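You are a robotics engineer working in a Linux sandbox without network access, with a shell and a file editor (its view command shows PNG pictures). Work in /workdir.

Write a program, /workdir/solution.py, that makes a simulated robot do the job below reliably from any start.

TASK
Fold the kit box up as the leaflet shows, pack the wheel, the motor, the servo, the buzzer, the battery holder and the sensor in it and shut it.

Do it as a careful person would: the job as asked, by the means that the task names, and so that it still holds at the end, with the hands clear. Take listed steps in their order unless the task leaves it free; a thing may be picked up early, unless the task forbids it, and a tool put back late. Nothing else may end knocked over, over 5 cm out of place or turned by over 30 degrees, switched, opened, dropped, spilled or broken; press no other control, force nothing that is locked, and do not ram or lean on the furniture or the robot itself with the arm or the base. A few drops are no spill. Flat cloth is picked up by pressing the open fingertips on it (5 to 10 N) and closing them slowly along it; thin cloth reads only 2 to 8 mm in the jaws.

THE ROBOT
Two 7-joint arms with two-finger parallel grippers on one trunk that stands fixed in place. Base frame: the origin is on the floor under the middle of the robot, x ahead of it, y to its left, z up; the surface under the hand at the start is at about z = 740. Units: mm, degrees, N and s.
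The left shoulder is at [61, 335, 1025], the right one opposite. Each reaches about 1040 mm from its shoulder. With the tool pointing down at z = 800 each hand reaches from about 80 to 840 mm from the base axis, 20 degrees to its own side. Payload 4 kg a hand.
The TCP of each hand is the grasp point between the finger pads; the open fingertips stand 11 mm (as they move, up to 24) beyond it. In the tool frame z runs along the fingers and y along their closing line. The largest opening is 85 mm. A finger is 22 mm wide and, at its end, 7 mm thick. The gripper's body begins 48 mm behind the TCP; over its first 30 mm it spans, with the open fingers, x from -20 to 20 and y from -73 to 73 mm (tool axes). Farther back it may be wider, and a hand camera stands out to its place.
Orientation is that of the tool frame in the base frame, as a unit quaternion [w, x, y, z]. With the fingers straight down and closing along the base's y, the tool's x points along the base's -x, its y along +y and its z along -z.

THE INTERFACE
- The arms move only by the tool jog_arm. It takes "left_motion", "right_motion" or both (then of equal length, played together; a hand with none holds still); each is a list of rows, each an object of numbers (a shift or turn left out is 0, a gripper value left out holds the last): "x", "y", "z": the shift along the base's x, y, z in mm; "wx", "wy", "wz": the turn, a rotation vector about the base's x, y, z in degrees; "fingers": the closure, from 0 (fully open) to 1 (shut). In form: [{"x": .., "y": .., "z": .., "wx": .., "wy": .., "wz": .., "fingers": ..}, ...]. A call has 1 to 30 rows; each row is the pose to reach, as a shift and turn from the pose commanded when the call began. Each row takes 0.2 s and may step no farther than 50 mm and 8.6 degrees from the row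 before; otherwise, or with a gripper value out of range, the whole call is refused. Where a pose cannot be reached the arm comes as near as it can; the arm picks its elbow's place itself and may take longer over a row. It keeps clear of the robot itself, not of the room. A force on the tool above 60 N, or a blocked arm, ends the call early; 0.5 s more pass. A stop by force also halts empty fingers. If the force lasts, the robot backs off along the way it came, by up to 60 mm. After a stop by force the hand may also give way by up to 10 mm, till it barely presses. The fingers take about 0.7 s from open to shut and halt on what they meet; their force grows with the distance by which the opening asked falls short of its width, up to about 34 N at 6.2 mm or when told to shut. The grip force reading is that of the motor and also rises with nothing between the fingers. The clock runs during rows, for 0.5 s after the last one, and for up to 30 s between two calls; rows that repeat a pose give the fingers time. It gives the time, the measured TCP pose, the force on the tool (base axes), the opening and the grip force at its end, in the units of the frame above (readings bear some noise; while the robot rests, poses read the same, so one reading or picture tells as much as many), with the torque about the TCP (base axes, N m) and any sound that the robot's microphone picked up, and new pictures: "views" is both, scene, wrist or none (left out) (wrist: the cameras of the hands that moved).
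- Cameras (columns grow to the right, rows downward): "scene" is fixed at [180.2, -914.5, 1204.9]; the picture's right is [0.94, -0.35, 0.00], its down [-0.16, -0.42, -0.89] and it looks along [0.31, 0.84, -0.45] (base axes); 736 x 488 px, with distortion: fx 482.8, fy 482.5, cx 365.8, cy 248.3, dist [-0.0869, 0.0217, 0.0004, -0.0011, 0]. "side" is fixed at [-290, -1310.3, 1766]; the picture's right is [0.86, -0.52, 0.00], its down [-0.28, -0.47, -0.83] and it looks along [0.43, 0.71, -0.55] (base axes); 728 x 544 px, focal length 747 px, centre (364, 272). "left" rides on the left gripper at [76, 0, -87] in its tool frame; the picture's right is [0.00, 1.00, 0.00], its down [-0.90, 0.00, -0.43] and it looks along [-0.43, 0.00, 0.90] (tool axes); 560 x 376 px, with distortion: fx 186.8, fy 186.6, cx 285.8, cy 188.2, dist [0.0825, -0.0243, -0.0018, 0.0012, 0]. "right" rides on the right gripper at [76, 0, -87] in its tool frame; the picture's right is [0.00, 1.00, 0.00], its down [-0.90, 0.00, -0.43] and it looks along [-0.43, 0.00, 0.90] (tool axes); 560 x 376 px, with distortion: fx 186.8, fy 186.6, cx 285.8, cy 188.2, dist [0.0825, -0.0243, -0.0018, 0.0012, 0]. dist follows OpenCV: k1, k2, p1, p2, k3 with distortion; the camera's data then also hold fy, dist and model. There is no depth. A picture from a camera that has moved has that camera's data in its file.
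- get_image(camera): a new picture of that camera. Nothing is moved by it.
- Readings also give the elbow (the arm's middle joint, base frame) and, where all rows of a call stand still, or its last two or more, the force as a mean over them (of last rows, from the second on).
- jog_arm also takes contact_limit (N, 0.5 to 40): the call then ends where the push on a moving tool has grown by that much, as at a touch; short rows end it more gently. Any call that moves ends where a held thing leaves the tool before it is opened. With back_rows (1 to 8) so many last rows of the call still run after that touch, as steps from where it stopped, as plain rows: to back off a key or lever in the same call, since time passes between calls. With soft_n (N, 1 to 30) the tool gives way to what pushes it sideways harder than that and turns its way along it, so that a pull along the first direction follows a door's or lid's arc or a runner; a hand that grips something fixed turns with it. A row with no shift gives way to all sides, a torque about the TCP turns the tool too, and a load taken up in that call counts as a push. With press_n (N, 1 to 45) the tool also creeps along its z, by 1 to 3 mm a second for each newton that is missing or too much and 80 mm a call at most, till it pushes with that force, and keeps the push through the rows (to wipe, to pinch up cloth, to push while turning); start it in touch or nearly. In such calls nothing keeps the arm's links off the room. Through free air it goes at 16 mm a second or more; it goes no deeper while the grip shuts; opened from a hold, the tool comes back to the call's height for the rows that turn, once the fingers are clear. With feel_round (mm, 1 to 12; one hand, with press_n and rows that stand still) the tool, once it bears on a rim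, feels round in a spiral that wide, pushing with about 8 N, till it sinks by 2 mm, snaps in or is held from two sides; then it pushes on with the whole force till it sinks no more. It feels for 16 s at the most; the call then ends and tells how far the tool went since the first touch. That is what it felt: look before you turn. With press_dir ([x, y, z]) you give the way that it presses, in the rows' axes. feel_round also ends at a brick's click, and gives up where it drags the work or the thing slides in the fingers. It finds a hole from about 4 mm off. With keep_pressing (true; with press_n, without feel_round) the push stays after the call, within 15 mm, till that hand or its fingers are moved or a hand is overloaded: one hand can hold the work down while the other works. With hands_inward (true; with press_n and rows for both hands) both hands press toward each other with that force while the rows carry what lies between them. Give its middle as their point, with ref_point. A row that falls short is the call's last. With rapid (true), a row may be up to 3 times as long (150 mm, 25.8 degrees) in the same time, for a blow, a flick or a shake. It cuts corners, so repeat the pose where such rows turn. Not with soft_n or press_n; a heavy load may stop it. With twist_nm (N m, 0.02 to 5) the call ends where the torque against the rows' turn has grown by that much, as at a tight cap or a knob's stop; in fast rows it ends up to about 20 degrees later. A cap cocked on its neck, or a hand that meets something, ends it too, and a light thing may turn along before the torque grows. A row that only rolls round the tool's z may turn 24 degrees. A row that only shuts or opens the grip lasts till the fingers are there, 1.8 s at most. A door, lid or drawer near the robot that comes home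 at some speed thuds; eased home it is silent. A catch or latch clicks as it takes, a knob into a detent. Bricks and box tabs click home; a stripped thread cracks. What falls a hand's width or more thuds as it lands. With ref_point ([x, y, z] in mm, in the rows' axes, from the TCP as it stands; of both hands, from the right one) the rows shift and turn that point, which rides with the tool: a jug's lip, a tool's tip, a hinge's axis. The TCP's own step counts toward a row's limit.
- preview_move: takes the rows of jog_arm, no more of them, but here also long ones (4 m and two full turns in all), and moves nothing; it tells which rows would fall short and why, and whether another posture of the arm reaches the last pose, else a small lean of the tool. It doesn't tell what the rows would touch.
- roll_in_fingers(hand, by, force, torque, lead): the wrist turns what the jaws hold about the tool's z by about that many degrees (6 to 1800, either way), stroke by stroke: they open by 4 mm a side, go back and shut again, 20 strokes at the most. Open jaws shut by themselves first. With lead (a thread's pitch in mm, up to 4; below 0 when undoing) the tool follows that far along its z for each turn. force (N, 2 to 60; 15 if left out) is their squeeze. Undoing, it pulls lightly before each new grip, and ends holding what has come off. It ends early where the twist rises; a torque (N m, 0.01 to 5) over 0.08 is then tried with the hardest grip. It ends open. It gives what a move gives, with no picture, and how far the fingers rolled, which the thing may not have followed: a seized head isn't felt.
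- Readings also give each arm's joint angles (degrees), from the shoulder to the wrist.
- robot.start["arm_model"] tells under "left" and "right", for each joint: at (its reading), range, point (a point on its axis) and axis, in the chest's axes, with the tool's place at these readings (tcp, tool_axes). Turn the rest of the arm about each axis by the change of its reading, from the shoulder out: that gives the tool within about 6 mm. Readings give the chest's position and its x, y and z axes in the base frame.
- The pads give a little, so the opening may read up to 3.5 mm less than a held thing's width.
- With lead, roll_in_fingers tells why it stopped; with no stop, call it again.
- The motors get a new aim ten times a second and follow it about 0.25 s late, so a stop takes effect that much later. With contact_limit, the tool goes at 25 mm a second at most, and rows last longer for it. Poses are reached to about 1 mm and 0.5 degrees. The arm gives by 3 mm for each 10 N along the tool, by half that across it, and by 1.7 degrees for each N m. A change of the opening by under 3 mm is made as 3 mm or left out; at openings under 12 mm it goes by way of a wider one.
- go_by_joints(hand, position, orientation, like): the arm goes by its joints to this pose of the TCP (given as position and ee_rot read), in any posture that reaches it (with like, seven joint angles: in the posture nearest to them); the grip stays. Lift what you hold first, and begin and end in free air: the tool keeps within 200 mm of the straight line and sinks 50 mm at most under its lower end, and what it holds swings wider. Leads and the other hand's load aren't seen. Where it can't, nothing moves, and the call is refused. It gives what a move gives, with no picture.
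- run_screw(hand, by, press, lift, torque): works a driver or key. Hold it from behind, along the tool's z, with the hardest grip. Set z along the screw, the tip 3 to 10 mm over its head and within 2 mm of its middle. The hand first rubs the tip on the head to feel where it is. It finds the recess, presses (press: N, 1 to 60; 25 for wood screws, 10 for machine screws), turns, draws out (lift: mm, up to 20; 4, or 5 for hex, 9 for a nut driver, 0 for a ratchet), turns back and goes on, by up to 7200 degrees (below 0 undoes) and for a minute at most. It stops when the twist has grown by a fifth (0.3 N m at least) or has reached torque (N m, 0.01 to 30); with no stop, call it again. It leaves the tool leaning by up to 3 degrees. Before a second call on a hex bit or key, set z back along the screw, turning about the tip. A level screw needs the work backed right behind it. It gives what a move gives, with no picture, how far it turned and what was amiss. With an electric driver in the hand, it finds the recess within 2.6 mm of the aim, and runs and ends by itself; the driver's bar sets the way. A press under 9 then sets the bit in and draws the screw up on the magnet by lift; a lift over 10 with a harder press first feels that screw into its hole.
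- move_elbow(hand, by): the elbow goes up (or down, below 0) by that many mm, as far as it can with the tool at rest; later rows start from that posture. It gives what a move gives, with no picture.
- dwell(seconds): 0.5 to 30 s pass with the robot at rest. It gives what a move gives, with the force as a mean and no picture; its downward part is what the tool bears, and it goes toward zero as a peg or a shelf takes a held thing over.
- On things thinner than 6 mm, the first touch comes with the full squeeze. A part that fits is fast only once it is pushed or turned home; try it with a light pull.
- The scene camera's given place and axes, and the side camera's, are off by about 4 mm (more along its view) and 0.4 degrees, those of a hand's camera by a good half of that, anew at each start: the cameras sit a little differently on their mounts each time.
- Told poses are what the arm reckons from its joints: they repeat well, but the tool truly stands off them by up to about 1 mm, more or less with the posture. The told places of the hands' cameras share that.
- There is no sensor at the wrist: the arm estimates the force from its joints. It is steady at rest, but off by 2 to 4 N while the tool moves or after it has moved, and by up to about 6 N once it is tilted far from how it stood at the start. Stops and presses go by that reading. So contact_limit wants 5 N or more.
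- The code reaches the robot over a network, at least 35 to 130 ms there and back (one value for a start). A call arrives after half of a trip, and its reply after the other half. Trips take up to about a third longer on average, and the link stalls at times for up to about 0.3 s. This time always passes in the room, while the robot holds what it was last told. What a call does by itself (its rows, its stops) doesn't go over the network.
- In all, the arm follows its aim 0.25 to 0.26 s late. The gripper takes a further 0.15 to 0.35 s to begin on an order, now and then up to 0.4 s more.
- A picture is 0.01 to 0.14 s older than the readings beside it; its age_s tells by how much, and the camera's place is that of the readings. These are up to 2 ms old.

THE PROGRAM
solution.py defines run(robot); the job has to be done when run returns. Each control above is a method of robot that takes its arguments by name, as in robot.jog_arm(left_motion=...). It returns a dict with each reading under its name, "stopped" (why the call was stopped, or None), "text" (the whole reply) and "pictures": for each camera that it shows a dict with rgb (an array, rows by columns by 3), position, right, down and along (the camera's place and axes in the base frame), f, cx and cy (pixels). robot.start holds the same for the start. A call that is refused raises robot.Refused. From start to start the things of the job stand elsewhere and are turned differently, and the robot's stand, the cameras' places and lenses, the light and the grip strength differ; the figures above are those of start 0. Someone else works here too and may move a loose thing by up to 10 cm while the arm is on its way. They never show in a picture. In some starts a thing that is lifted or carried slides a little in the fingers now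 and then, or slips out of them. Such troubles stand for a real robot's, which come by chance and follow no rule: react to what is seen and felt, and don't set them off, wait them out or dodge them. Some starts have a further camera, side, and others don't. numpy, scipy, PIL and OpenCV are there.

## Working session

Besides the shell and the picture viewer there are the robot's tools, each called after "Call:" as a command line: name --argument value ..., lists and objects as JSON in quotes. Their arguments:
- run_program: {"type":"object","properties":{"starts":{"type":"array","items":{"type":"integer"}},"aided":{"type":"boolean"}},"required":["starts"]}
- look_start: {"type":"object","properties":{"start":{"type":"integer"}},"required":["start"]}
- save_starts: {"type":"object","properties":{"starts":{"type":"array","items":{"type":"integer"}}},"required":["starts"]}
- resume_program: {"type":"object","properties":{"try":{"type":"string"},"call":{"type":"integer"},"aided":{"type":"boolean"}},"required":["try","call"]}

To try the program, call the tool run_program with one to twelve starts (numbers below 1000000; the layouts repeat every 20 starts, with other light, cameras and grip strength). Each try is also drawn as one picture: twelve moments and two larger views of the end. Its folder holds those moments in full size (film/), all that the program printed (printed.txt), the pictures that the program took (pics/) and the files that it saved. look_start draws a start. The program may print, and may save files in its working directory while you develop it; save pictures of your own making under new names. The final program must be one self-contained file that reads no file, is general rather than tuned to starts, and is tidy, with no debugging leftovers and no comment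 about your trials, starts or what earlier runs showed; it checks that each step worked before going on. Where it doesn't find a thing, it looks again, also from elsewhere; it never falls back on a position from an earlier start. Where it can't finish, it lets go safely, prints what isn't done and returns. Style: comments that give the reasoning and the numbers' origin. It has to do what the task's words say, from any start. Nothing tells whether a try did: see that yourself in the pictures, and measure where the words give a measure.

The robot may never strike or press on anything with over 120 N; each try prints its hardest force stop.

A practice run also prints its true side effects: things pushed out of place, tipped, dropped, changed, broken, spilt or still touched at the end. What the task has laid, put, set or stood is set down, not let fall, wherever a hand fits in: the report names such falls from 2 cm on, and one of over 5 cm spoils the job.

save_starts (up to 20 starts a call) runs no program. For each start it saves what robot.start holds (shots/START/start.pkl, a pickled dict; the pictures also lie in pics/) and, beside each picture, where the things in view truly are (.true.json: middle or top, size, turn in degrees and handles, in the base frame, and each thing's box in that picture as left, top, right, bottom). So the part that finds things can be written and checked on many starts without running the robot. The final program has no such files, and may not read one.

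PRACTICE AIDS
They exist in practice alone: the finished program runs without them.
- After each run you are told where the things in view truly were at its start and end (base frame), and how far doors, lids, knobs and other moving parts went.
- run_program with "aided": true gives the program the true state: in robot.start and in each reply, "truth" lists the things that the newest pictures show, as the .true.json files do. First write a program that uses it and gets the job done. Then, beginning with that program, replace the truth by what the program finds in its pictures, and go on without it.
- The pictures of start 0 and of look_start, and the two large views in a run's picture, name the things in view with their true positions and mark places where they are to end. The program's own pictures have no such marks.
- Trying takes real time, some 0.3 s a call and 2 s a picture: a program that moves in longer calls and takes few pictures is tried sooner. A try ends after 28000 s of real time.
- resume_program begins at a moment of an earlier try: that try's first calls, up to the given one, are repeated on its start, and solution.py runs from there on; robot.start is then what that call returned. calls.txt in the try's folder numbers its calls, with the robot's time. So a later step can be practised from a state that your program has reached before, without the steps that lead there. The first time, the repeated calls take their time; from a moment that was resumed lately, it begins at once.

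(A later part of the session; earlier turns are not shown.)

```bash
cd /workdir && for d in runs/117_*; do echo "== $d $(grep -c 'DROP\|TUMBLE' $d/log.txt) drops; $(tail -1 $d/log.txt)"; grep -h "PRINT\|FAIL\|FOUND" $d/log.txt | grep -v "slipped" | cut -c1-110 | uniq -c | head -8; done; echo; grep -n "DROP\|TUMBLE\|PRINT\|FOUND\|^# \|short" runs/117_start20130/log.txt | sed -n '/pack-whe/,$p' | cut -c1-100 | head -70
```

```text
== runs/117_start20014 2 drops; # finished 628 1627.8 1513
      1     rolled h18 0.94 [453.0, -40.0] g0 FOUND
      1     rolled h18 0.93 [454.0, -40.0] g0 FOUND
      1     rolled h18 0.95 [453.0, -40.0] g0 FOUND
      1     rolled h18 0.92 [402.0, -215.0] g3 FOUND
      1     rolled h42 0.68 [465.0, -20.0] g0 FOUND
      1     rolled h20 0.77 [461.0, -26.0] g0 FOUND
      1     rolled h20 0.91 [470.0, -28.0] g0 FOUND
      1     rolled h42 0.70 [468.0, -26.0] g0 FOUND
== runs/117_start20033 4 drops; # finished 781 1908.5 1367
      1     rolled h30 0.72 [443.0, 4.0] g0 FOUND
      1     rolled h18 0.87 [445.0, 8.0] g0 FOUND
      1     rolled h30 0.72 [443.0, 4.0] g0 FOUND
      1   PRINT Freeing the hands: stopped (left hand): the held thing left the tool; the commanded pose is now the me
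      1   CHECK FAILED 520
      1   PRINT Not yet right: pack-bat.
      1   PRINT The battery holder isn't where it was seen.
      1   PRINT The grip on the battery holder has failed.
== runs/117_start20041 3 drops; # finished 553 1242.1 965
      1   PRINT The grip on the servo has failed.
      1   PRINT The servo isn't where it was seen.
== runs/117_start20078 3 drops; # finished 575 1359.6 1086
== runs/117_start20087 3 drops; # finished 565 1369.6 1246
      2     rolled h18 0.93 [452.0, -42.0] g0 FOUND
      1     rolled h18 0.94 [452.0, -44.0] g0 FOUND
      1     rolled h18 0.92 [403.0, -217.0] g3 FOUND
      1   PRINT The buzzer isn't where it was seen.
      1     rolled h18 0.92 [403.0, -217.0] g3 FOUND
== runs/117_start20104 4 drops; # finished 585 1363.8 1107
      1   PRINT The grip on the motor has failed.
      1     rolled h22 0.72 [557.0, -95.0] g9 FOUND
      1     rolled h23 0.68 [557.0, -94.0] g9 FOUND
      1     rolled h22 0.73 [556.0, -91.0] g9 FOUND
      1   PRINT The battery holder isn't where it was seen.
      1     rolled h18 0.95 [367.0, -19.0] g0 FOUND
      1     rolled h18 0.88 [470.0, -162.0] g3 FOUND
      1     rolled h18 0.73 [469.0, -162.0] g3 FOUND
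== runs/117_start20116 4 drops; # finished 584 1430.4 1079
      1     rolled h30 0.70 [483.0, 141.0] g0 FOUND
      1     rolled h18 0.73 [479.0, 141.0] g0 FOUND
      1     rolled h30 0.70 [483.0, 141.0] g0 FOUND
      1   PRINT The battery holder isn't where it was seen.
== runs/117_start20130 4 drops; # finished 798 1968.7 1685
      3     rolled h18 0.95 [472.0, -41.0] g0 FOUND
      1     rolled h18 0.92 [404.0, -213.0] g3 FOUND
      1     rolled h18 0.72 [547.0, 68.0] g0 FOUND
      1     rolled h34 0.66 [540.0, 70.0] g0 FOUND
      1     rolled h18 0.73 [546.0, 69.0] g0 FOUND
      1     rolled h34 0.68 [541.0, 70.0] g0 FOUND
      1     rolled h34 0.71 [549.0, 68.0] g0 FOUND
      1     rolled h18 0.69 [547.0, 69.0] g0 FOUND

63:# pack-whe call 332 t=686 real 389
72:  DROP 351 [16.0, 106.0] z 83
74:  PRINT The wheel has slipped out of the fingers.
86:    rolled h18 0.95 [472.0, -41.0] g0 FOUND
95:    rolled h18 0.95 [472.0, -41.0] g0 FOUND
102:    rolled h18 0.95 [472.0, -41.0] g0 FOUND
109:    rolled h18 0.92 [404.0, -213.0] g3 FOUND
111:# pack-mot call 394 t=908 real 904
117:# pack-ser call 412 t=961 real 939
121:  short 424 5.2 limit 6
124:# pack-buz call 430 t=1022 real 977
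127:  DROP 440 [-24.0, 62.0] z 85
129:  PRINT The buzzer has slipped out of the fingers.
137:# pack-bat call 465 t=1111 real 1031
140:  TUMBLE 476
141:  PRINT The battery holder has slipped out of the fingers.
150:    rolled h18 0.72 [547.0, 68.0] g0 FOUND
152:    rolled h34 0.66 [540.0, 70.0] g0 FOUND
153:    rolled h18 0.73 [546.0, 69.0] g0 FOUND
154:    rolled h34 0.68 [541.0, 70.0] g0 FOUND
168:    rolled h34 0.71 [549.0, 68.0] g0 FOUND
169:    rolled h18 0.69 [547.0, 69.0] g0 FOUND
170:    rolled h34 0.71 [548.0, 68.0] g0 FOUND
175:    rolled h34 0.77 [470.0, -158.0] g3 FOUND
177:    rolled h34 0.77 [470.0, -158.0] g3 FOUND
178:# pack-sen call 519 t=1292 real 1232
181:  DROP 529 [31.0, 81.0] z 86
183:  PRINT The sensor has slipped out of the fingers.
187:  short 542 4.5 limit 8
190:  short 548 10.3 limit 6
194:    rolled h18 0.70 [525.0, -166.0] g3 FOUND
198:    rolled h18 0.75 [520.0, -166.0] g3 FOUND
204:    rolled h18 0.74 [520.0, -166.0] g3 FOUND
211:    rolled h18 0.70 [526.0, -166.0] g3 FOUND
215:    rolled h18 0.71 [521.0, -166.0] g3 FOUND
218:  short 602 9.9 limit 6
222:    rolled h18 0.73 [522.0, -167.0] g3 FOUND
229:    rolled h18 0.69 [528.0, -166.0] g3 FOUND
232:  PRINT Not yet right: pack-sen.
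235:    rolled h18 0.78 [528.0, -166.0] g3 FOUND
242:    rolled h18 0.70 [522.0, -160.0] g3 FOUND
246:    rolled h18 0.81 [522.0, -161.0] g3 FOUND
252:    rolled h18 0.71 [515.0, -168.0] g3 FOUND
258:  PRINT The sensor isn't where it was seen.
259:# all call 665 t=1694 real 1512
263:    rolled h18 0.92 [390.0, -213.0] g3 FOUND
272:    rolled h34 0.78 [457.0, -158.0] g3 FOUND
274:    rolled h34 0.78 [457.0, -158.0] g3 FOUND
283:  PRINT The sensor isn't where it was seen.
284:# shut call 671 t=1735 real 1554
288:  short 702 17.6 limit 14
290:  short 713 17.1 limit 14
292:  short 724 17.1 limit 14
296:  PRINT Not yet right: shut.
298:  short 746 16.7 limit 14
300:  short 757 16.0 limit 14
302:  short 768 14.9 limit 14
306:  PRINT Not yet right: shut.
309:# finished 798 1968.7 1685
```

```bash
cd /workdir && cat src/a_base.py && sed -n 1,400p src/f_fold.py
```

```text
"""Folds the kit box as its leaflet shows, packs the six parts and shuts the lid.

Units are mm, degrees, N and s.  Most poses are given in the box frame: its origin is on the
table under the middle of the box's floor, Y points to the front wall (the one that rolls over),
X to the far side and Z up.
"""
import re
from contextlib import suppress
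from functools import partial

import cv2
import numpy as np
from scipy import ndimage
from scipy.spatial.transform import Rotation

HANDS = ("left", "right")
TABLE = 740.0  # the table's height, from the task
EX, EY, EZ = np.eye(3)
TRIES = 3  # for each step


class GiveUp(Exception):
    """The job can't go on safely."""


# ---------------------------------------------------------------------------- geometry

def vec(*values):
    return np.array(values, float)


def unit(v):
    return v / np.linalg.norm(v, axis=-1, keepdims=True)


def sin(angle):
    return np.sin(np.radians(angle))


def cos(angle):
    return np.cos(np.radians(angle))


def wrap(angle, period=360):
    return (angle + period / 2) % period - period / 2


def turn(axis, angle):
    """The matrix of a turn about a unit axis."""
    k = np.array([[0, -axis[2], axis[1]], [axis[2], 0, -axis[0]], [-axis[1], axis[0], 0]])
    return np.eye(3) + sin(angle) * k + (1 - cos(angle)) * k @ k


def turned(points, yaw):
    """Points of the plane, turned about its origin."""
    return points @ turn(EZ, yaw)[:2, :2].T


def from_rotvec(rotvec):
    return Rotation.from_rotvec(rotvec, degrees=True).as_matrix()


def to_rotvec(matrix):
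    return Rotation.from_matrix(matrix).as_rotvec(degrees=True)


# ---------------------------------------------------------------------------- poses on the box

def outward(angle):
    """The way a back panel runs that stands `angle` degrees up from flat."""
    return vec(0, -cos(angle), sin(angle))


def inward(angle):
    """The normal of that panel's inner face."""
    return vec(0, sin(angle), cos(angle))


def on_lid(back, lid, way, off=0.0):
    """The point `way` up the lid's middle and `off` to its inside, at these hinge angles."""
    return (vec(0, -FLOOR_Y, HALF) + WALL * outward(back) + way * outward(back + lid)
            + off * inward(back + lid))


def forward(angle):
    """The way a front panel runs that stands `angle` degrees up from flat."""
    return vec(0, cos(angle), sin(angle))


def on_front(front, top, inner, way, off=0.0):
    """The point `way` down the inner wall and `off` to its outside; angles are from flat."""
    return (vec(0, FLOOR_Y, HALF) + WALL * forward(front) + TOP * forward(top)
            + way * forward(inner) + off * forward(inner - 90))


def jaws(first, second):
    """Both fingertips' inner edges at two points of the YZ plane, the camera to the far side."""
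    y = unit(second - first)
    return tips((first + second) / 2, axes_from(y, np.cross(EX, y)), np.linalg.norm(second - first))


def astride_lid(lid, way=60):
    """One fingertip behind the upright back wall, the other `way` up the lid at this angle."""
    return jaws(on_lid(90, lid, way, -HALF), vec(0, -FLOOR_Y - 2 * HALF, 44))


def behind_lid(z):
    """The shut fingers beyond the reach of the open lid, slanting so as to pass under it."""
    return tips(vec(0, -360, z), axes_from(-inward(60), -outward(60)), y=-13)


def tucking(y, z):
    """The upper corners of the open fingertips at this place before the flap.

    Leaning by 48 degrees, the fingers pass between the lid's edge and the wall's top.
    """
    return tips(vec(0, y, z), down(90, -48), OPEN, x=-PAD)


# Ways to pin the floor, each leaning away from where the other hand works.  Spread fingers also
# keep the box from turning when its lid is pushed sideways.
HOLD_AT_FRONT = "left", tips(vec(0, 55, 2 * HALF), down(0, -35))
HOLD_AT_BACK = "right", tips(vec(0, -50, 2 * HALF), down(0, 35))
HOLD_SPREAD = "left", tips(vec(0, 15, 2 * HALF), down(90, -10), 80, x=PAD)


class Rake:
    """Poses of the two fingertips, side by side along a panel's free edge."""

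    def __init__(self, foot, out, along, camera_out=False, gap=OPEN):
        self.foot, self.out, self.along, self.gap = foot, out, along, gap
        self.camera = 1 if camera_out else -1

    def at(self, way, z, lean=0.0, other=None):
        """The leading corners `way` out from the foot at height z; the second may be elsewhere."""
        half = (self.gap / 2 + 3.5) * self.along  # to the middle of a 7 mm finger
        first, second = (self.foot + w * self.out + h * EZ + side
                         for (w, h), side in (((way, z), half), (other or (way, z), -half)))
        y = unit(first - second)
        y = y * np.sign(y @ np.cross(-EZ, self.camera * self.out))
        z = -(cos(lean) * EZ + sin(lean) * self.out)
        return tips((first + second) / 2, axes_from(y, unit(z - y * (y @ z))), self.gap,
                    x=-self.camera * PAD)

    def under(self, hinge, edge, angle, lean, below, beyond):
        """The fingers carrying the edge of a strip that stands `angle` up from its hinge.

        Their tips lie `below` the edge, and their faces press `beyond` it.
        """
        length = edge - hinge
        return self.at(hinge + length * cos(angle) - below * sin(lean) - beyond * cos(lean),
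                       HALF + length * sin(angle) - below * cos(lean) + beyond * sin(lean), lean)


# ---------------------------------------------------------------------------- folding

# The waypoints below follow the arcs of the cutting pattern's panels, and keep fingers and palm
# (whose sizes the task gives) a few mm from the panels that aren't meant.  They ask for a few mm
# more than a touch wherever a push is wanted, as the arm gives by 1.5 to 3 mm for each 10 N.

# This card springs back: bent to a peak and held for 4 s, it rests at about 0.64 (peak - 12).
# So a panel that is to stand square is bent to some 155 degrees.
SET_TIME = 4.0
LOW = -0.5  # fingertips at this height graze the table, and so meet the whole of a card's edge
STAGGER = 8.0  # keeps the second finger off an edge, though the first gives way by some 4 mm
TRUE_FIT = 0.5  # a true fit finds more than this share of the outline, a false one about a third
FAIR_FIT = 0.4  # enough to go on with, as shade and the hands may hide edges


def rest_angle(peak):
    return 0.64 * (peak - 12)


class Folder:
    """The steps of the leaflet, with the looks that guide and check them."""

    def __init__(self, robot):
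        self.arms = Arms(robot)
        self.mounts = dict.fromkeys(HANDS, np.zeros(6))
        self.box = None
        self.first_x = None  # where the blank lay: beyond that, the leaflet may stand
        self.room = None  # where the blank is to be folded

    def move(self, side, *poses, **options):
        return self.arms.move({side: [pose.on(self.box) for pose in poses]}, **options)

    def travel(self, side, pose):
        self.arms.travel(side, pose.on(self.box))

    # ---- looking

    def view_from(self, side, x, y, z, azimuth):
        self.travel(side, tips(vec(x, y, z), down(azimuth), OPEN))
        return self.arms.view(side)

    def go_aside(self, side, higher=0):
        """Takes a hand to where it overlooks its end of the box and is out of the other's way.

        The front end grows shorter as it is rolled, and the back end taller as it is raised.
        """
        if side == "left":
            y, z, azimuth = (80, 170, 90) if self.box["inner"] > 60 else (160, 150, -90)
        else:
            y, z, azimuth = (-210, 300, 90) if self.box["back"] > 5 else (-150, 150, 90)
        self.travel(side, tips(vec(0, y, z + higher), down(azimuth), OPEN))

    def overview(self, side, higher=0):
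        self.go_aside(side, higher)
        return self.arms.view(side)

    def expect(self, changes):
        self.box = self.box.changed(changes)

    def look(self, views, *hinges, spans=(0, 30, 110)):
        """Finds the box anew with the angles of these hinges; returns the share of outline found.

        The search grows wider till it spans the 10 cm by which someone may have moved the box.
        """
        springy = {"back": 10, "lid": 10, "flap": 4} if self.box["back"] > 5 else {}
        free = {"x": 5, "y": 5, "yaw": 2, **springy, **dict.fromkeys(hinges, 10)}
        best, most = self.box, 0.3
        for span in spans:
            guess = search_near(self.box, views, self.mounts, span) if span else self.box
            box, _, found = fit_box(guess, views, self.mounts, free)
            # A wider search has more chances to go wrong, so it has to do clearly better.
            if found > most + 0.05:
                best, most = box, found
            if found > TRUE_FIT:
                break
        self.box = best
        return most

    def locate(self, side):
        """Looks for the box, from higher up and farther round if need be: no step is a guess."""
        if not any(self.look([self.overview(side, higher)], spans=(0, 30, span)) > FAIR_FIT
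                   for higher, span in ((0, 110), (50, 110), (100, 160))):
            raise GiveUp("the box isn't to be seen as it should be")

    def folded(self, views, goal, slack=25):
        """Whether these hinges have come to their angles, rather than stopped on the way there."""
        before = {hinge: self.box[hinge] for hinge in goal}
        panels = list({panel for hinge in goal for panel in family(hinge)})
        self.expect(goal)
        self.look(views, *goal, spans=(0, 30))

        def rating(box):
            return likeness(box, views, self.mounts, panels, 2)
        short = max((self.box.changed({hinge: before[hinge] + k * (goal[hinge] - before[hinge])
                                       for hinge in goal}) for k in np.arange(0, 0.71, 0.05)),
                    key=rating)
        # A panel seen edge on shows little either way; four more edge samples are real evidence.
        if rating(short) > rating(self.box) + 4:
            self.box = short
        return (self.look(views, *goal) > FAIR_FIT
                and all(abs(self.box[hinge] - goal[hinge]) < slack for hinge in goal))

    def lies_at(self, side, x, y):
        """Whether a slide has brought the box near enough to its place for both arms to reach."""
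        self.look([self.overview(side)])
        return np.hypot(self.box["x"] - x, self.box["y"] - y) < 35 and abs(self.box["yaw"]) < 15

    # ---- finding the blank and making room for the work

    def find(self):
        """Finds the blank from where the right hand starts, or else from elsewhere on its side."""
        place = {"x": 10, "y": 10, "yaw": 3}
        for lookout in (None, (450, -200), (400, -420), (450, 0)):
            if lookout:
                self.arms.travel("right", tips(vec(*lookout, TABLE + 300), down(90), OPEN))
            views = [self.arms.view("right")]
            self.box = find_blank(views, self.mounts)
            if fit_box(self.box, views, self.mounts, place)[2] < 0.3:
                continue
            # Views from three sides also tell how the camera sits on its mount.
            views += [self.view_from("right", 0, y, 160, azimuth)
                      for y, azimuth in ((-60, -50), (-130, 20), (-30, 120))]
            box, mounts, found = fit_box(self.box, views, self.mounts, place, calibrate=["right"])
            if found > TRUE_FIT + 0.1:
                self.box, self.mounts, self.first_x = box, mounts, box["x"]
                # The far side's fingers need 30 mm beyond the blank, the front ones 255 mm before
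                # its middle; the left arm has room to work with that middle below y = -140.
                board = board_edge(box, views, mounts, min(self.first_x + 35, 450))
                self.room = min(self.first_x - 30, 450), min(board - 255, -140)
                return
        raise GiveUp("the flat box isn't to be seen")

    def aim_left_camera(self):
        """Tells how the left camera sits on its mount, from the blank as the right one saw it."""
        self.look([self.view_from("right", 0, -230, 160, 90)])
        views = [self.view_from("left", x, 110, 160, azimuth)
                 for x, azimuth in ((40, -150), (-10, 0))]
        _, self.mounts, _ = fit_box(self.box, views, self.mounts, {"x": 0.5, "y": 0.5, "yaw": 0.1},
                                    calibrate=["left"])

    def make_room(self):
        """Slides the blank square to the robot, and clear of the parts' board and the leaflet."""
        goal = self.box.changed({"x": self.room[0], "y": self.room[1], "yaw": 0})
        touch = {"left": tips(vec(0, 55, 2 * HALF + 5), down(0, -25)),
                 "right": tips(vec(0, -260, 2 * HALF + 5), down(0, 25))}
        for side in ("right", "left"):
            self.travel(side, touch[side].raised(100))
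        self.arms.move({side: [pose.on(self.box)] for side, pose in touch.items()})
        self.arms.slide({side: pose.on(goal) for side, pose in touch.items()})
        self.box = goal
        for side in HANDS:
            self.arms.lift(side, 60)

    def draw_out(self):
        """Slides the box out with the holding hand: its near side is too close to the shoulder.

        The raised far side has freed 53 mm of the table, of which this takes 35.
        """
        shift = min(self.first_x + 35, 460) - self.box["x"]
        if shift > 15:
            self.arms.let_go("left", 0)
            self.arms.slide({"left": self.arms.aim["left"].shifted(shift * EX)})
            self.expect({"x": self.box["x"] + shift})
            self.arms.lift("left", 70)

    def wing_room(self):
        """Where the right hand reaches both wings without folding its elbow to the end."""
        return min(self.first_x + 65, 455), -195

    def shift_box(self):
        """Takes the box by its locked front wall and slides it to where the wings are turned."""
        self.release()
        grip = tips(vec(0, FLOOR_Y - TOP / 2, 25), down(0))
        self.travel("left", grip.opened(50).raised(80))
        self.move("left", grip.opened(50))
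        self.move("left", grip)
        self.expect(dict(zip(("x", "y", "yaw"), (*self.wing_room(), 0))))
        self.move("left", grip, step=15, twist=2)
        self.move("left", grip.opened(40))
        self.move("left", grip.opened(40).raised(80))

    # ---- holding the box while the other hand works

    def release(self):
        for side in list(self.arms.holding):
            self.arms.let_go(side, 100)
            self.go_aside(side)

    def pin(self, side, pose, force):
        """Has this hand take over, and press the box down at this pose."""
        self.release()
        self.locate(side)
        self.travel(side, pose.raised(90))
        self.move(side, pose.raised(8))
        self.arms.hold(side, force)
        if self.arms.pose(side).position[2] < pose.on(self.box).position[2] - 15:
            raise Mishap("the holding fingers have slipped off")

    def hold_floor(self, side, pose):
        """35 N give the friction to bear the 15 N or so that bend a crease."""
        if side not in self.arms.holding:
            self.pin(side, pose, 35)
            self.locate("left" if side == "right" else "right")

    def hold_front(self, tilt, force):
        """Pins the locked front wall with the open left fingers, leaning away from the lid.

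        Its top is only 7 mm wide.  Set a little askew, one of the fingers is sure to land on it.
        """
        axes = turn(EZ, 3.5) @ down(90, -tilt)
        self.pin("left", tips(vec(0, 90, 56), axes, OPEN, x=PAD), force)

    # ---- lifting an edge off the table

    def feel_edge(self, side, rake, edge):
        """Corrects the box's place by a touch on an edge, which is surer than the cameras' 3 mm."""
        touch = rake.at(edge - 4, LOW, other=(edge - 4 + STAGGER, LOW))
        self.move(side, rake.at(edge + 5, LOW, other=(edge + 5 + STAGGER, LOW)), touch, step=5)
        out = self.box.axes @ rake.out
        short = (self.arms.pose(side).position - touch.on(self.box).position) @ out
        # Set askew, the finger meets the edge 1 mm before its middle gets there.
        if short > 1.5:
            x, y, _ = self.box.origin + (short - 5) * out
            self.expect({"x": x, "y": y})

    def get_under(self, side, rake, edge, squeeze, rise):
        """Gets both fingertips below an edge that lies flat on the table.

        One finger presses against the edge and lifts it by friction, the other takes it over
        lower down, and the first then follows.
        """
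        near, far = edge - squeeze, edge - squeeze + STAGGER
        self.move(side, *(rake.at(edge + 6, z, other=(edge + 6 + STAGGER, z)) for z in (90, 8)))
        self.feel_edge(side, rake, edge)
        self.move(side, rake.at(near, LOW, other=(far, LOW)), step=5)
        self.move(side, rake.at(near, rise, other=(far, LOW)),
                  *(rake.at(*first, other=(near, LOW))
                    for first in ((near, rise), (far, rise), (far, LOW), (near, LOW))), step=2.7)

    # ---- the leaflet's steps 2 and 3: sides and ears

    def fold_side(self, s):
        self.hold_floor(*HOLD_AT_FRONT)
        if s < 0:
            self.draw_out()
            self.hold_floor(*HOLD_AT_FRONT)
        self.travel("right", tips(vec(s * 150, -20, 130), down(0), OPEN))
        self.raise_side(s)
        self.crease_side(s)

    def raise_side(self, s):
        """Carries the side's edge up and just past square, so that it stays off the table."""
        # The holding hand leans 4 N against the push to come.
        self.arms.ease("left", -4 * s * self.box.axes[:, 0])
        rake = Rake(vec(s * FLOOR_X, -20, 0), s * EX, EY, camera_out=s > 0)

        def carrying(angle, below, beyond):
            return rake.at(SIDE * cos(angle) + HALF * sin(angle) - beyond,
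                           HALF + SIDE * sin(angle) - HALF * cos(angle) - below)
        self.get_under("right", rake, SIDE, 7, 9)
        self.move("right", *(carrying(*row) for row in (
            (15, 7, 7), (25, 8, 6), (35, 8, 5), (50, 11, 3), (70, 12, 2), (100, 14, 2))), step=6)
        self.move("right", rake.at(SIDE + 3, 22))

    def crease_side(self, s):
        """Pushes the side over, 10 mm below its edge, with shut fingers that fit into the box."""
        rake = Rake(vec(s * FLOOR_X, -35, 0), s * EX, EY, camera_out=s > 0, gap=0)
        # The arm gives more on the far side, and so is asked for more there.
        peak, radius = 155 if s < 0 else 163, SIDE - 10

        def arc(angle):
            return rake.at(radius * cos(angle) + HALF * sin(angle),
                           HALF + radius * sin(angle) - HALF * cos(angle))
        # The finger climbs with the edge: pushed level, a side under 45 degrees would jam on it.
        self.move("right", rake.at(SIDE + 3, 22), rake.at(50, 14), rake.at(29, 33), rake.at(17, 39),
                  *map(arc, np.linspace(90, peak, 7)), step=12)
        self.arms.wait(SET_TIME + 1)
        self.move("right", *map(arc, np.linspace(peak - 15, 80, 5)), rake.at(radius, 35),
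                  rake.at(SIDE, 100), step=25)
        # Pressed on the flat ends of the blank meanwhile, the ears are left bent outward.
        self.expect({("ear", s, -1): -12, ("ear", s, 1): -12})

    def turn_ear_in(self, s, e, peak=156):
        """Grips an ear near its end, 50 mm from the hinge, and swings it in like a door.

        It has to rest square: 3 degrees less and its end overhangs the end wall's hinge.
        """
        def grip(angle, gap):
            way = vec(-s * sin(angle), e * cos(angle), 0)
            azimuth = 90 * e + s * e * angle + (180 if s > 0 else 0)
            return tips(vec(s * 97, e * 88, 22) + 50 * way, down(azimuth), gap)
        side, now = "left" if e > 0 else "right", self.box["ear", s, e]
        self.hold_floor(*(HOLD_AT_BACK if e > 0 else HOLD_AT_FRONT))
        self.travel(side, grip(now, 50).raised(80))
        self.move(side, grip(now, 50))
        self.move(side, grip(now, 0))
        self.move(side, *(grip(angle, 0) for angle in np.linspace(now, peak, 9)))
        self.arms.wait(SET_TIME)
        rest = rest_angle(peak)
        self.move(side, *(grip(angle, 0) for angle in np.linspace(peak, rest, 4)))
        self.move(side, grip(rest, 25))
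        self.move(side, grip(rest, 25).raised(90))

    # ---- steps 4 to 6: the front wall and its roll

    def raise_front(self):
        """Lifts the front strip by its edge, and then presses its wall against the ears."""
        self.hold_floor(*HOLD_AT_BACK)
        rake = Rake(vec(0, 0, 0), EY, EX)
        self.travel("left", rake.at(FRONT_EDGE + 7, 110))
        self.get_under("left", rake, FRONT_EDGE, 5, 12)
        # Leaning, the fingers carry the edge with a light push; a hard one would buckle the strip.
```

```bash
cd /workdir && sed -n 400,720p src/f_fold.py; ./mk src/[a-z]_*.py; grep -n -i "trial\|start [0-9]\|earlier\|\brun[s ]\|debug\|open(" solution.py
```

```text
        # Leaning, the fingers carry the edge with a light push; a hard one would buckle the strip.
        self.move("left", *(rake.under(FLOOR_Y, FRONT_EDGE, *row) for row in (
            (10, 15, 12, 4), (16, 25, 14, 3), (25, 25, 16, 3), (40, 25, 18, 3), (55, 25, 20, 3))),
            rake.at(110, 62, 25), rake.at(97, 42, 25), rake.at(92, 40, 25), step=8)
        self.arms.wait(SET_TIME)
        self.move("left", rake.at(150, 40, 25), rake.at(190, 70, 25), rake.at(190, 130, 25),
                  step=20)

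    def crease_roll(self):
        """Grips the inner wall up to the wall top and bends both over, away from the ears."""
        def grip(front, bend, gap, way=0):
            # The fingertips, 24.2 mm beyond the TCP, then end half way across the wall top.
            inner = front + bend
            return Pose(on_front(front, inner, inner, 20.7 + way), down(0, inner - 90), gap)
        self.hold_floor(*HOLD_AT_BACK)
        self.travel("left", grip(50, 0, 42, 90))
        self.move("left", grip(50, 0, 42))
        self.move("left", grip(50, 0, 0))
        self.move("left", *(grip(front, bend, 0) for front, bend in (
            (48, 15), (45, 30), (40, 50), (30, 75), (20, 95), (15, 108))), step=10, twist=4)
        self.arms.wait(SET_TIME)
        self.move("left", grip(25, 60, 0), step=10, twist=4)
        self.move("left", grip(25, 60, 34))
        self.move("left", grip(25, 60, 34, 80))

    def roll_front(self):
        """Pushes the wall upright, rolls the inner wall over the ears and pinches it home."""
        def push(front, bend, way, tilt, top, into):
            # The finger's back thickens from 7 to 13 mm; its most forward corner does the pushing.
            inner, y = front + bend, forward(180 - tilt)
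            corners = (0 * y, 7 * y, 13 * y - 6 * np.cross(EX, y))
            lead = max(-corner @ forward(inner - 90) for corner in corners)
            return on_front(front, front + top, inner, way, HALF + lead - into)

        def leaning(point):
            return jaws(point - 50 * forward(135), point)

        def pinch(gap, z):
            return jaws(vec(0, FLOOR_Y + HALF, z), vec(0, FLOOR_Y + HALF - gap, z))
        self.hold_floor(*HOLD_AT_BACK)
        self.travel("left", leaning(vec(0, 190, 130)))
        self.move("left", leaning(vec(0, 185, 60)))
        self.move("left", *(leaning(push(front, bend, 35, 45, bend - 6, 1)) for front, bend in (
            (30, 64), (45, 68), (60, 74), (72, 82), (80, 90))), step=8)
        # One finger now backs the wall while the other takes the inner wall down.
        self.move("left", *(jaws(vec(0, 93.5, z), push(90, bend, 36, 0, 90, 2)) for bend, z in (
            (100, 36), (112, 30), (125, 30), (140, 30))), twist=4)
        # Repeated rows give the fingers time, so that they close by degrees as they go deeper.
        self.move("left", *[pinch(30, 25)] * 2, step=4)
        for gap, z in ((40, 10), (40, 5), (24, 5), (18, 5)):
            self.move("left", *[pinch(gap, z)] * 3)
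        self.move("left", *[pinch(10, 5).opened(0)] * 6)
        # Wall, ear and inner wall are 9 mm of card; more means that something is caught.
        rolled = self.arms.gap("left") < 12
        self.move("left", pinch(10, 5).opened(34))
        self.move("left", pinch(10, 75).opened(34))
        if rolled:
            self.press_tabs_home()

    def press_tabs_home(self):
        """Presses on the wall's top, in the middle and else over each tab, till both have clicked.

        Aiming 12 mm below the top gives about 40 N.
        """
        for x in (0, -45, 45):
            if self.arms.clicks < 2:
                self.move("left", tips(vec(x, 86, 75), down(0)))
                self.move("left", *[tips(vec(x, 86, z), down(0))
                                    for z in (56, 53, 50, 47, 44) for _ in range(5)])
                self.move("left", tips(vec(x, 86, 75), down(0)))

    def front_locked(self):
        """Locked, the roll has known angles, and it draws the sides square by their ears."""
        self.arms.lift("left", 40)
        views = [self.view_from("left", 0, 150, 170, 0)]
        locked = {"front": 89.5, "top": 94, "inner": 85}
        if self.arms.clicks >= 2:
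            self.expect({hinge: 90 for s in (-1, 1) for hinge in family(("side", s))})
        if not (self.folded(views, locked, 20) and self.arms.clicks >= 2):
            return False
        self.expect(locked)
        return True

    # ---- steps 7 and 8: back wall, wings and flap

    def raise_back(self):
        """Stands the back wall up and creases the lid's hinge by bending it over the box.

        Pushed square at its end, the strip bends the lid's hinge only a fifth less than the
        wall's.  A push or a drag along it would make that hinge give first.  So the fingers lean
        till they lie along the card, and they never slide towards the hinges.
        """
        rake, length = Rake(vec(0, 0, 0), -EY, EX), BACK_EDGE - FLOOR_Y - WALL
        self.hold_front(35, 30)
        # The holding hand leans 4 N against the box's tipping forward.
        self.arms.ease("left", 4 * self.box.axes[:, 1])
        _, y, z = on_lid(self.box["back"], self.box["lid"], length) - vec(0, -FLOOR_Y, HALF)
        at_end = partial(rake.under, FLOOR_Y, FLOOR_Y + np.hypot(y, z) - 0.5)
        if z < 45:
            self.look([self.view_from("right", 0, -220, 170, 90)])
            self.travel("right", rake.at(BACK_EDGE + 7, 110))
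            self.get_under("right", rake, BACK_EDGE, 5, 12)
            now, deep = 10, 12
            carry = [at_end(3, 5, 10, 4), at_end(6, 15, 11, 3), at_end(now, 25, deep, 2)]
        else:
            # On a repeat of this step the edge stands in the air, where it is seen less surely.
            now, deep = np.degrees(np.arctan2(z, -y)), 25
            self.travel("right", at_end(now, 38, -60, -30))
            carry = [at_end(now, 38, deep, -20)]
        carry += [at_end(angle, lean, deep, 0) for angle, lean in (
            (20, 38), (35, 45), (50, 38), (65, 25), (80, 15)) if angle > now]

        def over(lid):
            _, y, z = on_lid(90, lid, np.interp(lid, [0, 58], [length - deep, 200]), -HALF)
            return rake.at(-y, z, np.interp(lid, [15, 45], [15, 25]))
        self.move("right", *carry, step=12, twist=4)
        # At 58 degrees the flap's edge has come up to the holding hand.
        self.move("right", *map(over, (0, 15, 30, 45, 58)), step=15)
        self.arms.wait(SET_TIME)
        self.move("right", *map(over, (45, 30, 15, 0)),
                  *(at_end(angle, 10, deep + 10, 0) for angle in (80, 70, 60)),
                  at_end(60, 10, -40, -30), step=35)
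        self.arms.lift("right", 50)

    def lid_stands(self):
        """Both hinges spring back, and the lid's weight takes a few degrees more."""
        view = self.view_from("right", 0, -210, 300, 90)
        if self.folded([view], {"back": 44, "lid": 27}, 15):
            return True
        self.find_lid(view)
        return False

    def find_lid(self, view):
        """Finds how a lid stands that isn't where it should be."""
        self.box = max((self.box.changed({"back": back, "lid": lid})
                        for back in range(0, 89, 4) for lid in range(0, 85, 4)),
                       key=lambda box: likeness(box, [view], self.mounts, reach=2))
        if self.look([view], "back", "lid") < FAIR_FIT:
            raise GiveUp("how the lid stands can't be made out")

    def fold_wing(self, s):
        self.hold_floor(*HOLD_SPREAD)
        if self.box["wing", s] < 45:
            self.turn_wing(s)
            self.look([self.overview("right")], ("wing", s))
        self.pinch_wing(s)

    def wing_frame(self, s):
        """A wing's hinge at the lid's foot, with the ways outward, inward and up the lid."""
        back, lid = self.box["back"], self.box["lid"]
        return on_lid(back, lid, 0) + s * 92 * EX, s * EX, inward(back + lid), outward(back + lid)

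    def turn_wing(self, s, peak=125):
        """Grips a wing from above and turns it in, as far as the hand clears the lid."""
        foot, out, inside, up = self.wing_frame(s)
        tilt = 0 if s > 0 else 8

        def grip(angle, gap, way=0):
            # 29 mm out and 131 mm up the lid, the pads lie wholly on the wing.
            radial = cos(angle) * out + sin(angle) * inside
            z = -(cos(tilt) * up + sin(tilt) * radial)
            x = s * (cos(tilt) * radial - sin(tilt) * up)
            return Pose(foot + 29 * radial + (131 + way) * up - tip_depth(0) * z,
                        axes_from(np.cross(z, x), z), gap)
        self.travel("right", grip(0, OPEN, 90))
        self.move("right", grip(0, OPEN))
        self.move("right", grip(0, 0))
        self.move("right", *(grip(angle, 0) for angle in np.linspace(0, peak, 6)), step=15)
        self.arms.wait(SET_TIME)
        rest = rest_angle(peak)
        self.move("right", grip(100, 0), grip(rest, 0))
        self.move("right", grip(rest, 25))
        self.move("right", grip(rest, 25, 100))
        # The hand's body has pressed the flap back a little meanwhile.
        self.expect({("wing", s): 70, "flap": -10})

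    def pinch_wing(self, s, peak=160):
        """Squeezes a wing against the lid, so that it rests square and will enter the box."""
        foot, out, inside, up = self.wing_frame(s)

        def astride(p, q, clear, way=131):
            """One fingertip p out from the hinge and q off the lid, the other `clear` behind it."""
            # The farther in the fingers are, the more they lean, to keep the palm off the flap.
            lean = np.interp(p, [-35, 26], [26, 10])
            z, x = -(cos(lean) * up + sin(lean) * out), cos(lean) * out - sin(lean) * up
            gap = q + HALF + clear
            return tips(foot + p * out + (q - gap / 2) * inside + way * up,
                        axes_from(np.cross(z, -x), z), gap, x=PAD)

        def squeezed(angle):
            return astride(36 * cos(angle) + HALF * sin(angle),
                           36 * sin(angle) - HALF * cos(angle), 0)
        # The springy lid is seen to about 7 mm: the outer finger passes its edge well clear of it.
        self.travel("right", astride(30, 25, 20, 225))
        self.move("right", astride(30, 25, 20))
        for pose in (astride(-10, 25, 20), astride(-13, 25, 10), astride(-17, 25, 0), squeezed(145),
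                     squeezed(peak)):
            self.move("right", pose, step=10)
        self.arms.wait(SET_TIME)
        self.move("right", squeezed(128), astride(-5, 32, 5), astride(22, 32, 12),
                  astride(22, 32, 12, 230), step=20)

    def wing_is_square(self, s):
        """A wing that spreads by more than 6 degrees would come down on the side's top."""
        return (self.folded([self.overview("right")], {("wing", s): 91}, 20)
                and self.box["wing", s] > 84)

    def turn_flap(self):
        """Grips the flap and bends it in, lowering the lid so that the hand stays upright."""
        def grip(back, lid, flap, gap, way=0):
            angle = back + lid + flap
            return Pose(on_lid(back, lid, LID) + (42 + way) * outward(angle),
                        down(0, 90 - angle), gap)
        self.hold_front(35, 30)
        self.locate("right")
        now = self.box["back"], self.box["lid"], max(self.box["flap"], 0)
        self.travel("right", grip(*now, OPEN, 60))
        self.move("right", grip(*now, OPEN, -5))
        self.move("right", grip(*now, 0))
        self.move("right", grip(35, 28, 30, 0), grip(22, 26, 70, 0), grip(10, 22, 106, 0),
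                  step=20, twist=6)
        self.arms.wait(SET_TIME)
        self.move("right", grip(25, 26, 80, 0), grip(44, 28, 60, 0), step=20, twist=5)
        self.arms.wait(2)
        self.move("right", grip(30, 28, 60, 0))
        self.move("right", grip(30, 28, 60, 51))
        self.move("right", grip(30, 28, 60, 51, 70))
        # Having been lowered, the lid now lies well back and leaves the box open from above.
        self.expect({"back": 16, "lid": 25})

    # ---- step 9: the lid

    def shut_lid(self):
        self.travel("right", behind_lid(240))
        if self.box["back"] < 70:
            self.swing_lid_over()
        else:
            # On a repeat of this step the lid already stands over the box.
            self.travel("left", tucking(125, 170))
            self.move("right", astride_lid(66).shifted(vec(0, -30, 80)),
                      astride_lid(66).shifted(vec(0, -15, 0)))
        for _ in range(TRIES):
            self.tuck_flap()
            if self.press_lid():
                break
        self.move("right", astride_lid(88, 66).shifted(vec(0, -4, 6)),
                  astride_lid(88, 66).shifted(vec(0, -30, 80)))

    def swing_lid_over(self):
        """Pushes lid and back wall up from behind, and ends with a finger on each."""
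        def finger(point, slope, gap=0.0, corner=(0, 0)):
            """The leading finger's corner (out from its pad, back from its tip) at a point."""
            axes = axes_from(-inward(slope), -outward(slope))
            return tips(point, axes, gap, y=-gap / 2 - corner[0]).backed(-corner[1])

        def under_edge(angle, slope, deep):
            # With its hinge bent by 25 degrees, the lid ends 220 mm from the back wall's foot.
            return finger(vec(0, -FLOOR_Y, HALF) + 220 * outward(angle), slope, 0, (13, deep))

        def push(back, lid, way, slope, gap=0.0):
            meet = back + lid - slope
            corner = max(((0, 0), (7, 0), (13, 6)),
                         key=lambda c: c[0] * cos(meet) - c[1] * sin(meet))
            return finger(on_lid(back, lid, way, -HALF), slope, gap, corner)
        self.hold_front(48, 25)
        self.move("right", behind_lid(30), under_edge(10, 60, 15))
        self.move("right", *(under_edge(angle, slope, 18) for angle, slope in (
            (25, 60), (40, 60), (55, 60), (70, 58), (85, 55))),
            push(60, 38, 120, 52), push(62, 36, 45, 50), step=20)
        # Pushed near its hinge, the lid takes the back wall upright before it bends over.
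        for row in ((75, 32, 45, 52), (90, 30, 45, 58), (90, 42, 50, 62), (90, 50, 55, 66, 40),
                    (90, 62, 60, 68, 80)):
            self.move("right", push(*row), step=10)
        self.move("right", astride_lid(66), step=10)
        self.arms.let_go("left", 0)
        self.move("left", tucking(125, 80))

    def tuck_flap(self):
        """Holds the flap bent 15 degrees past square while the lid brings its edge into the box.

        Bent just square, the edge would come down on the wall's top.
        """
        self.move("left", tucking(125, 125))
        self.move("right", astride_lid(72), step=10)
        self.move("left", tucking(100, 103), tucking(68, 92), step=6)
        for y, z, lid in ((71, 77, 84), (76, 75, 88)):
            self.arms.move({"left": [tucking(y, z).on(self.box)],
                            "right": [astride_lid(lid).on(self.box)]}, step=3)
        self.move("left", tucking(115, 95))
        self.move("right", astride_lid(88, 66), step=3)

    def press_lid(self):
        """Presses the lid home; that takes about 3 N, so a stop at 14 N means a caught flap."""
        def on_top(z):
            return tips(vec(0, 72, z), down(90, -25), OPEN, x=PAD)
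        self.move("left", tucking(115, 115), on_top(110))
        home = self.arms.feel_down("left", on_top(54).on(self.box), 14) < 6
        self.arms.wait(1)
        self.move("left", on_top(130))
        return home

    def is_shut(self):
        """A lid that stands up hides the far side's top edge, one that lies back the back wall's.

        A shut box shows nearly all of both; a quarter is allowed for shade.
        """
        self.travel("right", behind_lid(240))
        view = self.view_from("left", -90, -20, 170, 90)
        self.expect({"back": 88, "lid": 92, "flap": 87})
        shut, *_ = fit_box(self.box, [view], self.mounts, {"x": 5, "y": 5, "yaw": 2})
        if all(outline_found(shut, view, self.mounts["left"], panels) > 0.75
               for panels in ([("side", 1)], ["back", "lid"])):
            return True
        self.find_lid(view)
        return False


476:    Its x runs along its long side.  `grips` gives its width between the jaws for each turn of the
881:    """The way a back panel runs that stands `angle` degrees up from flat."""
897:    """The way a front panel runs that stands `angle` degrees up from flat."""
```

```bash
cd /workdir && ./mk src/[a-z]_*.py && awk 'length>100' solution.py; cp solution.py dev/final_118.py && cp -r src dev/src_118 && md5sum solution.py && wc -l solution.py
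```

```text
782d641b57bc8c96c7d1b0c903324469  solution.py
1990 solution.py
```

Call:
run_program --starts '[21000,21121,21242,21363,21484,21605,21726,21847,21968,22089,22213,22334]'

```text
start 21000: the program ran to its end; ended at 1184 s after 516 calls; force stops 0; side effects: none; picture: runs/118_start21000/film.png
truly, at the start (base frame, mm): kit box middle [449.0, -160.0, 741.0], turned 172.0 degrees; wheel middle [654.0, 232.0, 758.0], turned -114.0 degrees; kit box inside top [449.0, -162.0, 743.0], turned 172.0 degrees; motor middle [569.0, 266.0, 760.0], turned -22.0 degrees; servo middle [537.0, 194.0, 759.0], turned -27.0 degrees; buzzer middle [620.0, 155.0, 758.0], turned -29.0 degrees; battery holder middle [481.0, 305.0, 758.0], turned -26.0 degrees; sensor middle [449.0, 231.0, 758.0], turned -21.0 degrees; kit box left side middle [571.0, -177.0, 741.0], turned to 0.0 degrees (shut 90.0, open 0.0); kit box left front ear middle [586.0, -60.0, 741.0], turned to -0.0 degrees (shut 90.0, open 0.0); kit box front wall middle [465.0, -43.0, 741.0], turned to -0.0 degrees (shut 90.0, open 0.0); kit box wall top middle [469.0, -14.0, 741.0], turned to -0.0 degrees (shut 90.0, open 0.0); kit box inner wall middle [473.0, 16.0, 741.0], turned to -0.0 degrees (shut 90.0, open 0.0); kit box left back ear middle [555.0, -293.0, 741.0], turned to 0.0 degrees (shut 90.0, open 0.0); kit box back wall middle [433.0, -278.0, 741.0], turned to -0.0 degrees (shut 90.0, open 0.0); goods board middle [545.0, 233.0, 744.0], turned -114.0 degrees
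truly, at the end (base frame, mm): kit box middle [458.0, -196.0, 741.0], turned 180.0 degrees; kit box inside top [458.0, -198.0, 743.0], turned 180.0 degrees; motor middle [463.0, -232.0, 754.0], turned -90.0 degrees; servo middle [508.0, -222.0, 753.0], turned 0.0 degrees; buzzer middle [416.0, -154.0, 752.0], turned -93.0 degrees; battery holder middle [470.0, -161.0, 752.0], turned -90.0 degrees; sensor middle [516.0, -167.0, 752.0], turned -1.0 degrees; kit box right lid wing middle [366.0, -200.0, 773.0], turned to 89.5 degrees (shut 90.0, open 0.0); kit box right side middle [361.0, -196.0, 768.0], turned to 89.5 degrees (shut 90.0, open 0.0); kit box lid middle [458.0, -203.0, 794.0], turned to 92.8 degrees (shut 90.0, open 0.0); kit box right back ear middle [390.0, -285.0, 768.0], turned to 89.5 degrees (shut 90.0, open 0.0); kit box right front ear middle [390.0, -108.0, 768.0], turned to 89.6 degrees (shut 90.0, open 0.0); kit box back wall middle [458.0, -289.0, 768.0], turned to 87.6 degrees (shut 90.0, open 0.0); kit box wall top middle [458.0, -108.0, 794.0], turned to 92.0 degrees (shut 90.0, open 0.0); kit box lid flap middle [458.0, -116.0, 771.0], turned to 86.9 degrees (shut 90.0, open 0.0); kit box inner wall middle [458.0, -112.0, 768.0], turned to 87.2 degrees (shut 90.0, open 0.0)
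truly, parts that move: kit box left side turns from 90 (shut) to 0 (open) degrees: 0 at the start, 0 to 152.9 on the way, 89.5 at the end; kit box left front ear turns from 90 (shut) to 0 (open) degrees: -0 at the start, -51.5 to 156.5 on the way, 89.6 at the end; kit box front wall turns from 90 (shut) to 0 (open) degrees: -0 at the start, -0 to 90.6 on the way, 89.5 at the end; kit box wall top turns from 90 (shut) to 0 (open) degrees: -0 at the start, -0 to 98.5 on the way, 92 at the end; kit box inner wall turns from 90 (shut) to 0 (open) degrees: -0 at the start, -0.3 to 108 on the way, 87.2 at the end; kit box left back ear turns from 90 (shut) to 0 (open) degrees: 0 at the start, -51.5 to 156.4 on the way, 89.5 at the end; kit box back wall turns from 90 (shut) to 0 (open) degrees: -0 at the start, -0 to 90.5 on the way, 87.6 at the end; kit box right side turns from 90 (shut) to 0 (open) degrees: 0 at the start, 0 to 147.2 on the way, 89.5 at the end
The grip on the wheel has failed.
The wheel isn't where it was seen.
The box is folded, packed and shut.

start 21121: the program ran to its end; ended at 1176 s after 516 calls; force stops 0; side effects: none; picture: runs/118_start21121/film.png
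truly, at the start (base frame, mm): kit box middle [423.0, -122.0, 741.0], turned 162.0 degrees; wheel middle [346.0, 313.0, 758.0], turned 53.0 degrees; kit box inside top [422.0, -124.0, 743.0], turned 162.0 degrees; motor middle [420.0, 260.0, 760.0], turned 145.0 degrees; servo middle [468.0, 323.0, 759.0], turned 140.0 degrees; buzzer middle [396.0, 381.0, 758.0], turned 138.0 degrees; battery holder middle [497.0, 202.0, 758.0], turned 141.0 degrees; sensor middle [545.0, 267.0, 758.0], turned 146.0 degrees; goods board middle [451.0, 287.0, 744.0], turned 53.0 degrees; kit box right front ear middle [341.0, 27.0, 741.0], turned to -0.0 degrees (shut 90.0, open 0.0); kit box front wall middle [459.0, -9.0, 741.0], turned to -0.0 degrees (shut 90.0, open 0.0); kit box wall top middle [468.0, 19.0, 741.0], turned to -0.0 degrees (shut 90.0, open 0.0); kit box right side middle [305.0, -85.0, 741.0], turned to 0.0 degrees (shut 90.0, open 0.0); kit box inner wall middle [476.0, 47.0, 741.0], turned to -0.0 degrees (shut 90.0, open 0.0); kit box left front ear middle [576.0, -47.0, 741.0], turned to -0.0 degrees (shut 90.0, open 0.0); kit box right back ear middle [270.0, -197.0, 741.0], turned to 0.0 degrees (shut 90.0, open 0.0)
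truly, at the end (base frame, mm): kit box middle [456.0, -197.0, 741.0], turned 180.0 degrees; wheel middle [402.0, -214.0, 752.0], turned -35.0 degrees; kit box inside top [456.0, -198.0, 743.0], turned 180.0 degrees; motor middle [460.0, -235.0, 754.0], turned 90.0 degrees; servo middle [505.0, -222.0, 753.0], turned 1.0 degrees; buzzer middle [414.0, -154.0, 752.0], turned 89.0 degrees; battery holder middle [468.0, -161.0, 752.0], turned 90.0 degrees; sensor middle [515.0, -166.0, 752.0], turned 180.0 degrees; kit box right lid wing middle [364.0, -200.0, 773.0], turned to 91.5 degrees (shut 90.0, open 0.0); kit box right side middle [359.0, -196.0, 768.0], turned to 89.8 degrees (shut 90.0, open 0.0); kit box lid middle [456.0, -204.0, 794.0], turned to 93.0 degrees (shut 90.0, open 0.0); kit box right back ear middle [388.0, -285.0, 768.0], turned to 89.5 degrees (shut 90.0, open 0.0); kit box right front ear middle [389.0, -108.0, 768.0], turned to 89.6 degrees (shut 90.0, open 0.0); kit box wall top middle [456.0, -108.0, 794.0], turned to 94.8 degrees (shut 90.0, open 0.0); kit box back wall middle [455.0, -289.0, 768.0], turned to 87.7 degrees (shut 90.0, open 0.0); kit box lid flap middle [456.0, -117.0, 770.0], turned to 86.8 degrees (shut 90.0, open 0.0)
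truly, parts that move: kit box right front ear turns from 90 (shut) to 0 (open) degrees: -0 at the start, -35.5 to 156.5 on the way, 89.6 at the end; kit box front wall turns from 90 (shut) to 0 (open) degrees: -0 at the start, -0 to 90.5 on the way, 89.5 at the end; kit box wall top turns from 90 (shut) to 0 (open) degrees: -0 at the start, -0 to 97.3 on the way, 94.8 at the end; kit box right side turns from 90 (shut) to 0 (open) degrees: 0 at the start, 0 to 148.7 on the way, 89.8 at the end; kit box inner wall turns from 90 (shut) to 0 (open) degrees: -0 at the start, -0.4 to 108.8 on the way, 84.4 at the end; kit box left front ear turns from 90 (shut) to 0 (open) degrees: -0 at the start, -53.4 to 156.3 on the way, 89.6 at the end; kit box right back ear turns from 90 (shut) to 0 (open) degrees: 0 at the start, -35.4 to 156 on the way, 89.5 at the end; kit box back wall turns from 90 (shut) to 0 (open) degrees: -0 at the start, -0 to 90.5 on the way, 87.7 at the end
The motor isn't where it was seen.
The box is folded, packed and shut.

start 21242: the program ran to its end; ended at 1131 s after 485 calls; force stops 0; side effects: none; picture: runs/118_start21242/film.png
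truly, at the start (base frame, mm): kit box middle [467.0, -45.0, 741.0], turned 165.0 degrees; wheel middle [394.0, 265.0, 758.0], turned 97.0 degrees; kit box inside top [467.0, -47.0, 743.0], turned 165.0 degrees; motor middle [484.0, 279.0, 760.0], turned -171.0 degrees; servo middle [475.0, 357.0, 759.0], turned -176.0 degrees; buzzer middle [383.0, 349.0, 758.0], turned -178.0 degrees; battery holder middle [580.0, 291.0, 758.0], turned -175.0 degrees; sensor middle [570.0, 370.0, 758.0], turned -170.0 degrees; kit box right side middle [349.0, -12.0, 741.0], turned to 0.0 degrees (shut 90.0, open 0.0); kit box right front ear middle [380.0, 101.0, 741.0], turned to -0.0 degrees (shut 90.0, open 0.0); kit box right back ear middle [318.0, -126.0, 741.0], turned to 0.0 degrees (shut 90.0, open 0.0); kit box front wall middle [499.0, 69.0, 741.0], turned to -0.0 degrees (shut 90.0, open 0.0); kit box back wall middle [436.0, -159.0, 741.0], turned to -0.0 degrees (shut 90.0, open 0.0); kit box wall top middle [507.0, 98.0, 741.0], turned to -0.0 degrees (shut 90.0, open 0.0); goods board middle [488.0, 320.0, 744.0], turned 97.0 degrees; kit box inner wall middle [515.0, 126.0, 741.0], turned to -0.0 degrees (shut 90.0, open 0.0)
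truly, at the end (base frame, mm): kit box middle [459.0, -199.0, 741.0], turned -179.0 degrees; wheel middle [408.0, -218.0, 752.0], turned -35.0 degrees; kit box inside top [459.0, -201.0, 743.0], turned -179.0 degrees; motor middle [465.0, -238.0, 754.0], turned 91.0 degrees; servo middle [511.0, -224.0, 753.0], turned -179.0 degrees; buzzer middle [418.0, -156.0, 752.0], turned 90.0 degrees; battery holder middle [470.0, -164.0, 752.0], turned 91.0 degrees; sensor middle [518.0, -168.0, 752.0], turned -179.0 degrees; kit box right lid wing middle [368.0, -204.0, 773.0], turned to 91.0 degrees (shut 90.0, open 0.0); kit box right side middle [363.0, -200.0, 768.0], turned to 89.8 degrees (shut 90.0, open 0.0); kit box lid middle [459.0, -206.0, 793.0], turned to 93.0 degrees (shut 90.0, open 0.0); kit box right back ear middle [393.0, -288.0, 768.0], turned to 89.5 degrees (shut 90.0, open 0.0); kit box right front ear middle [391.0, -111.0, 768.0], turned to 89.6 degrees (shut 90.0, open 0.0); kit box wall top middle [458.0, -110.0, 794.0], turned to 94.7 degrees (shut 90.0, open 0.0); kit box back wall middle [461.0, -292.0, 768.0], turned to 87.7 degrees (shut 90.0, open 0.0); kit box lid flap middle [458.0, -119.0, 770.0], turned to 86.7 degrees (shut 90.0, open 0.0)
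truly, parts that move: kit box right side turns from 90 (shut) to 0 (open) degrees: 0 at the start, 0 to 147.6 on the way, 89.8 at the end; kit box right front ear turns from 90 (shut) to 0 (open) degrees: -0 at the start, -30.7 to 156.1 on the way, 89.6 at the end; kit box right back ear turns from 90 (shut) to 0 (open) degrees: 0 at the start, -30.7 to 155.8 on the way, 89.5 at the end; kit box front wall turns from 90 (shut) to 0 (open) degrees: -0 at the start, -0 to 90.6 on the way, 89.5 at the end; kit box back wall turns from 90 (shut) to 0 (open) degrees: -0 at the start, -0 to 90.5 on the way, 87.7 at the end; kit box wall top turns from 90 (shut) to 0 (open) degrees: -0 at the start, -0.3 to 98.4 on the way, 94.7 at the end; kit box inner wall turns from 90 (shut) to 0 (open) degrees: -0 at the start, -0.9 to 104.7 on the way, 84.5 at the end; kit box left back ear turns from 90 (shut) to 0 (open) degrees: 0 at the start, -49.8 to 156.2 on the way, 89.5 at the end
The box is folded, packed and shut.

start 21363: the program ran to its end; ended at 1120 s after 512 calls; force stops 0; side effects: none; picture: runs/118_start21363/film.png
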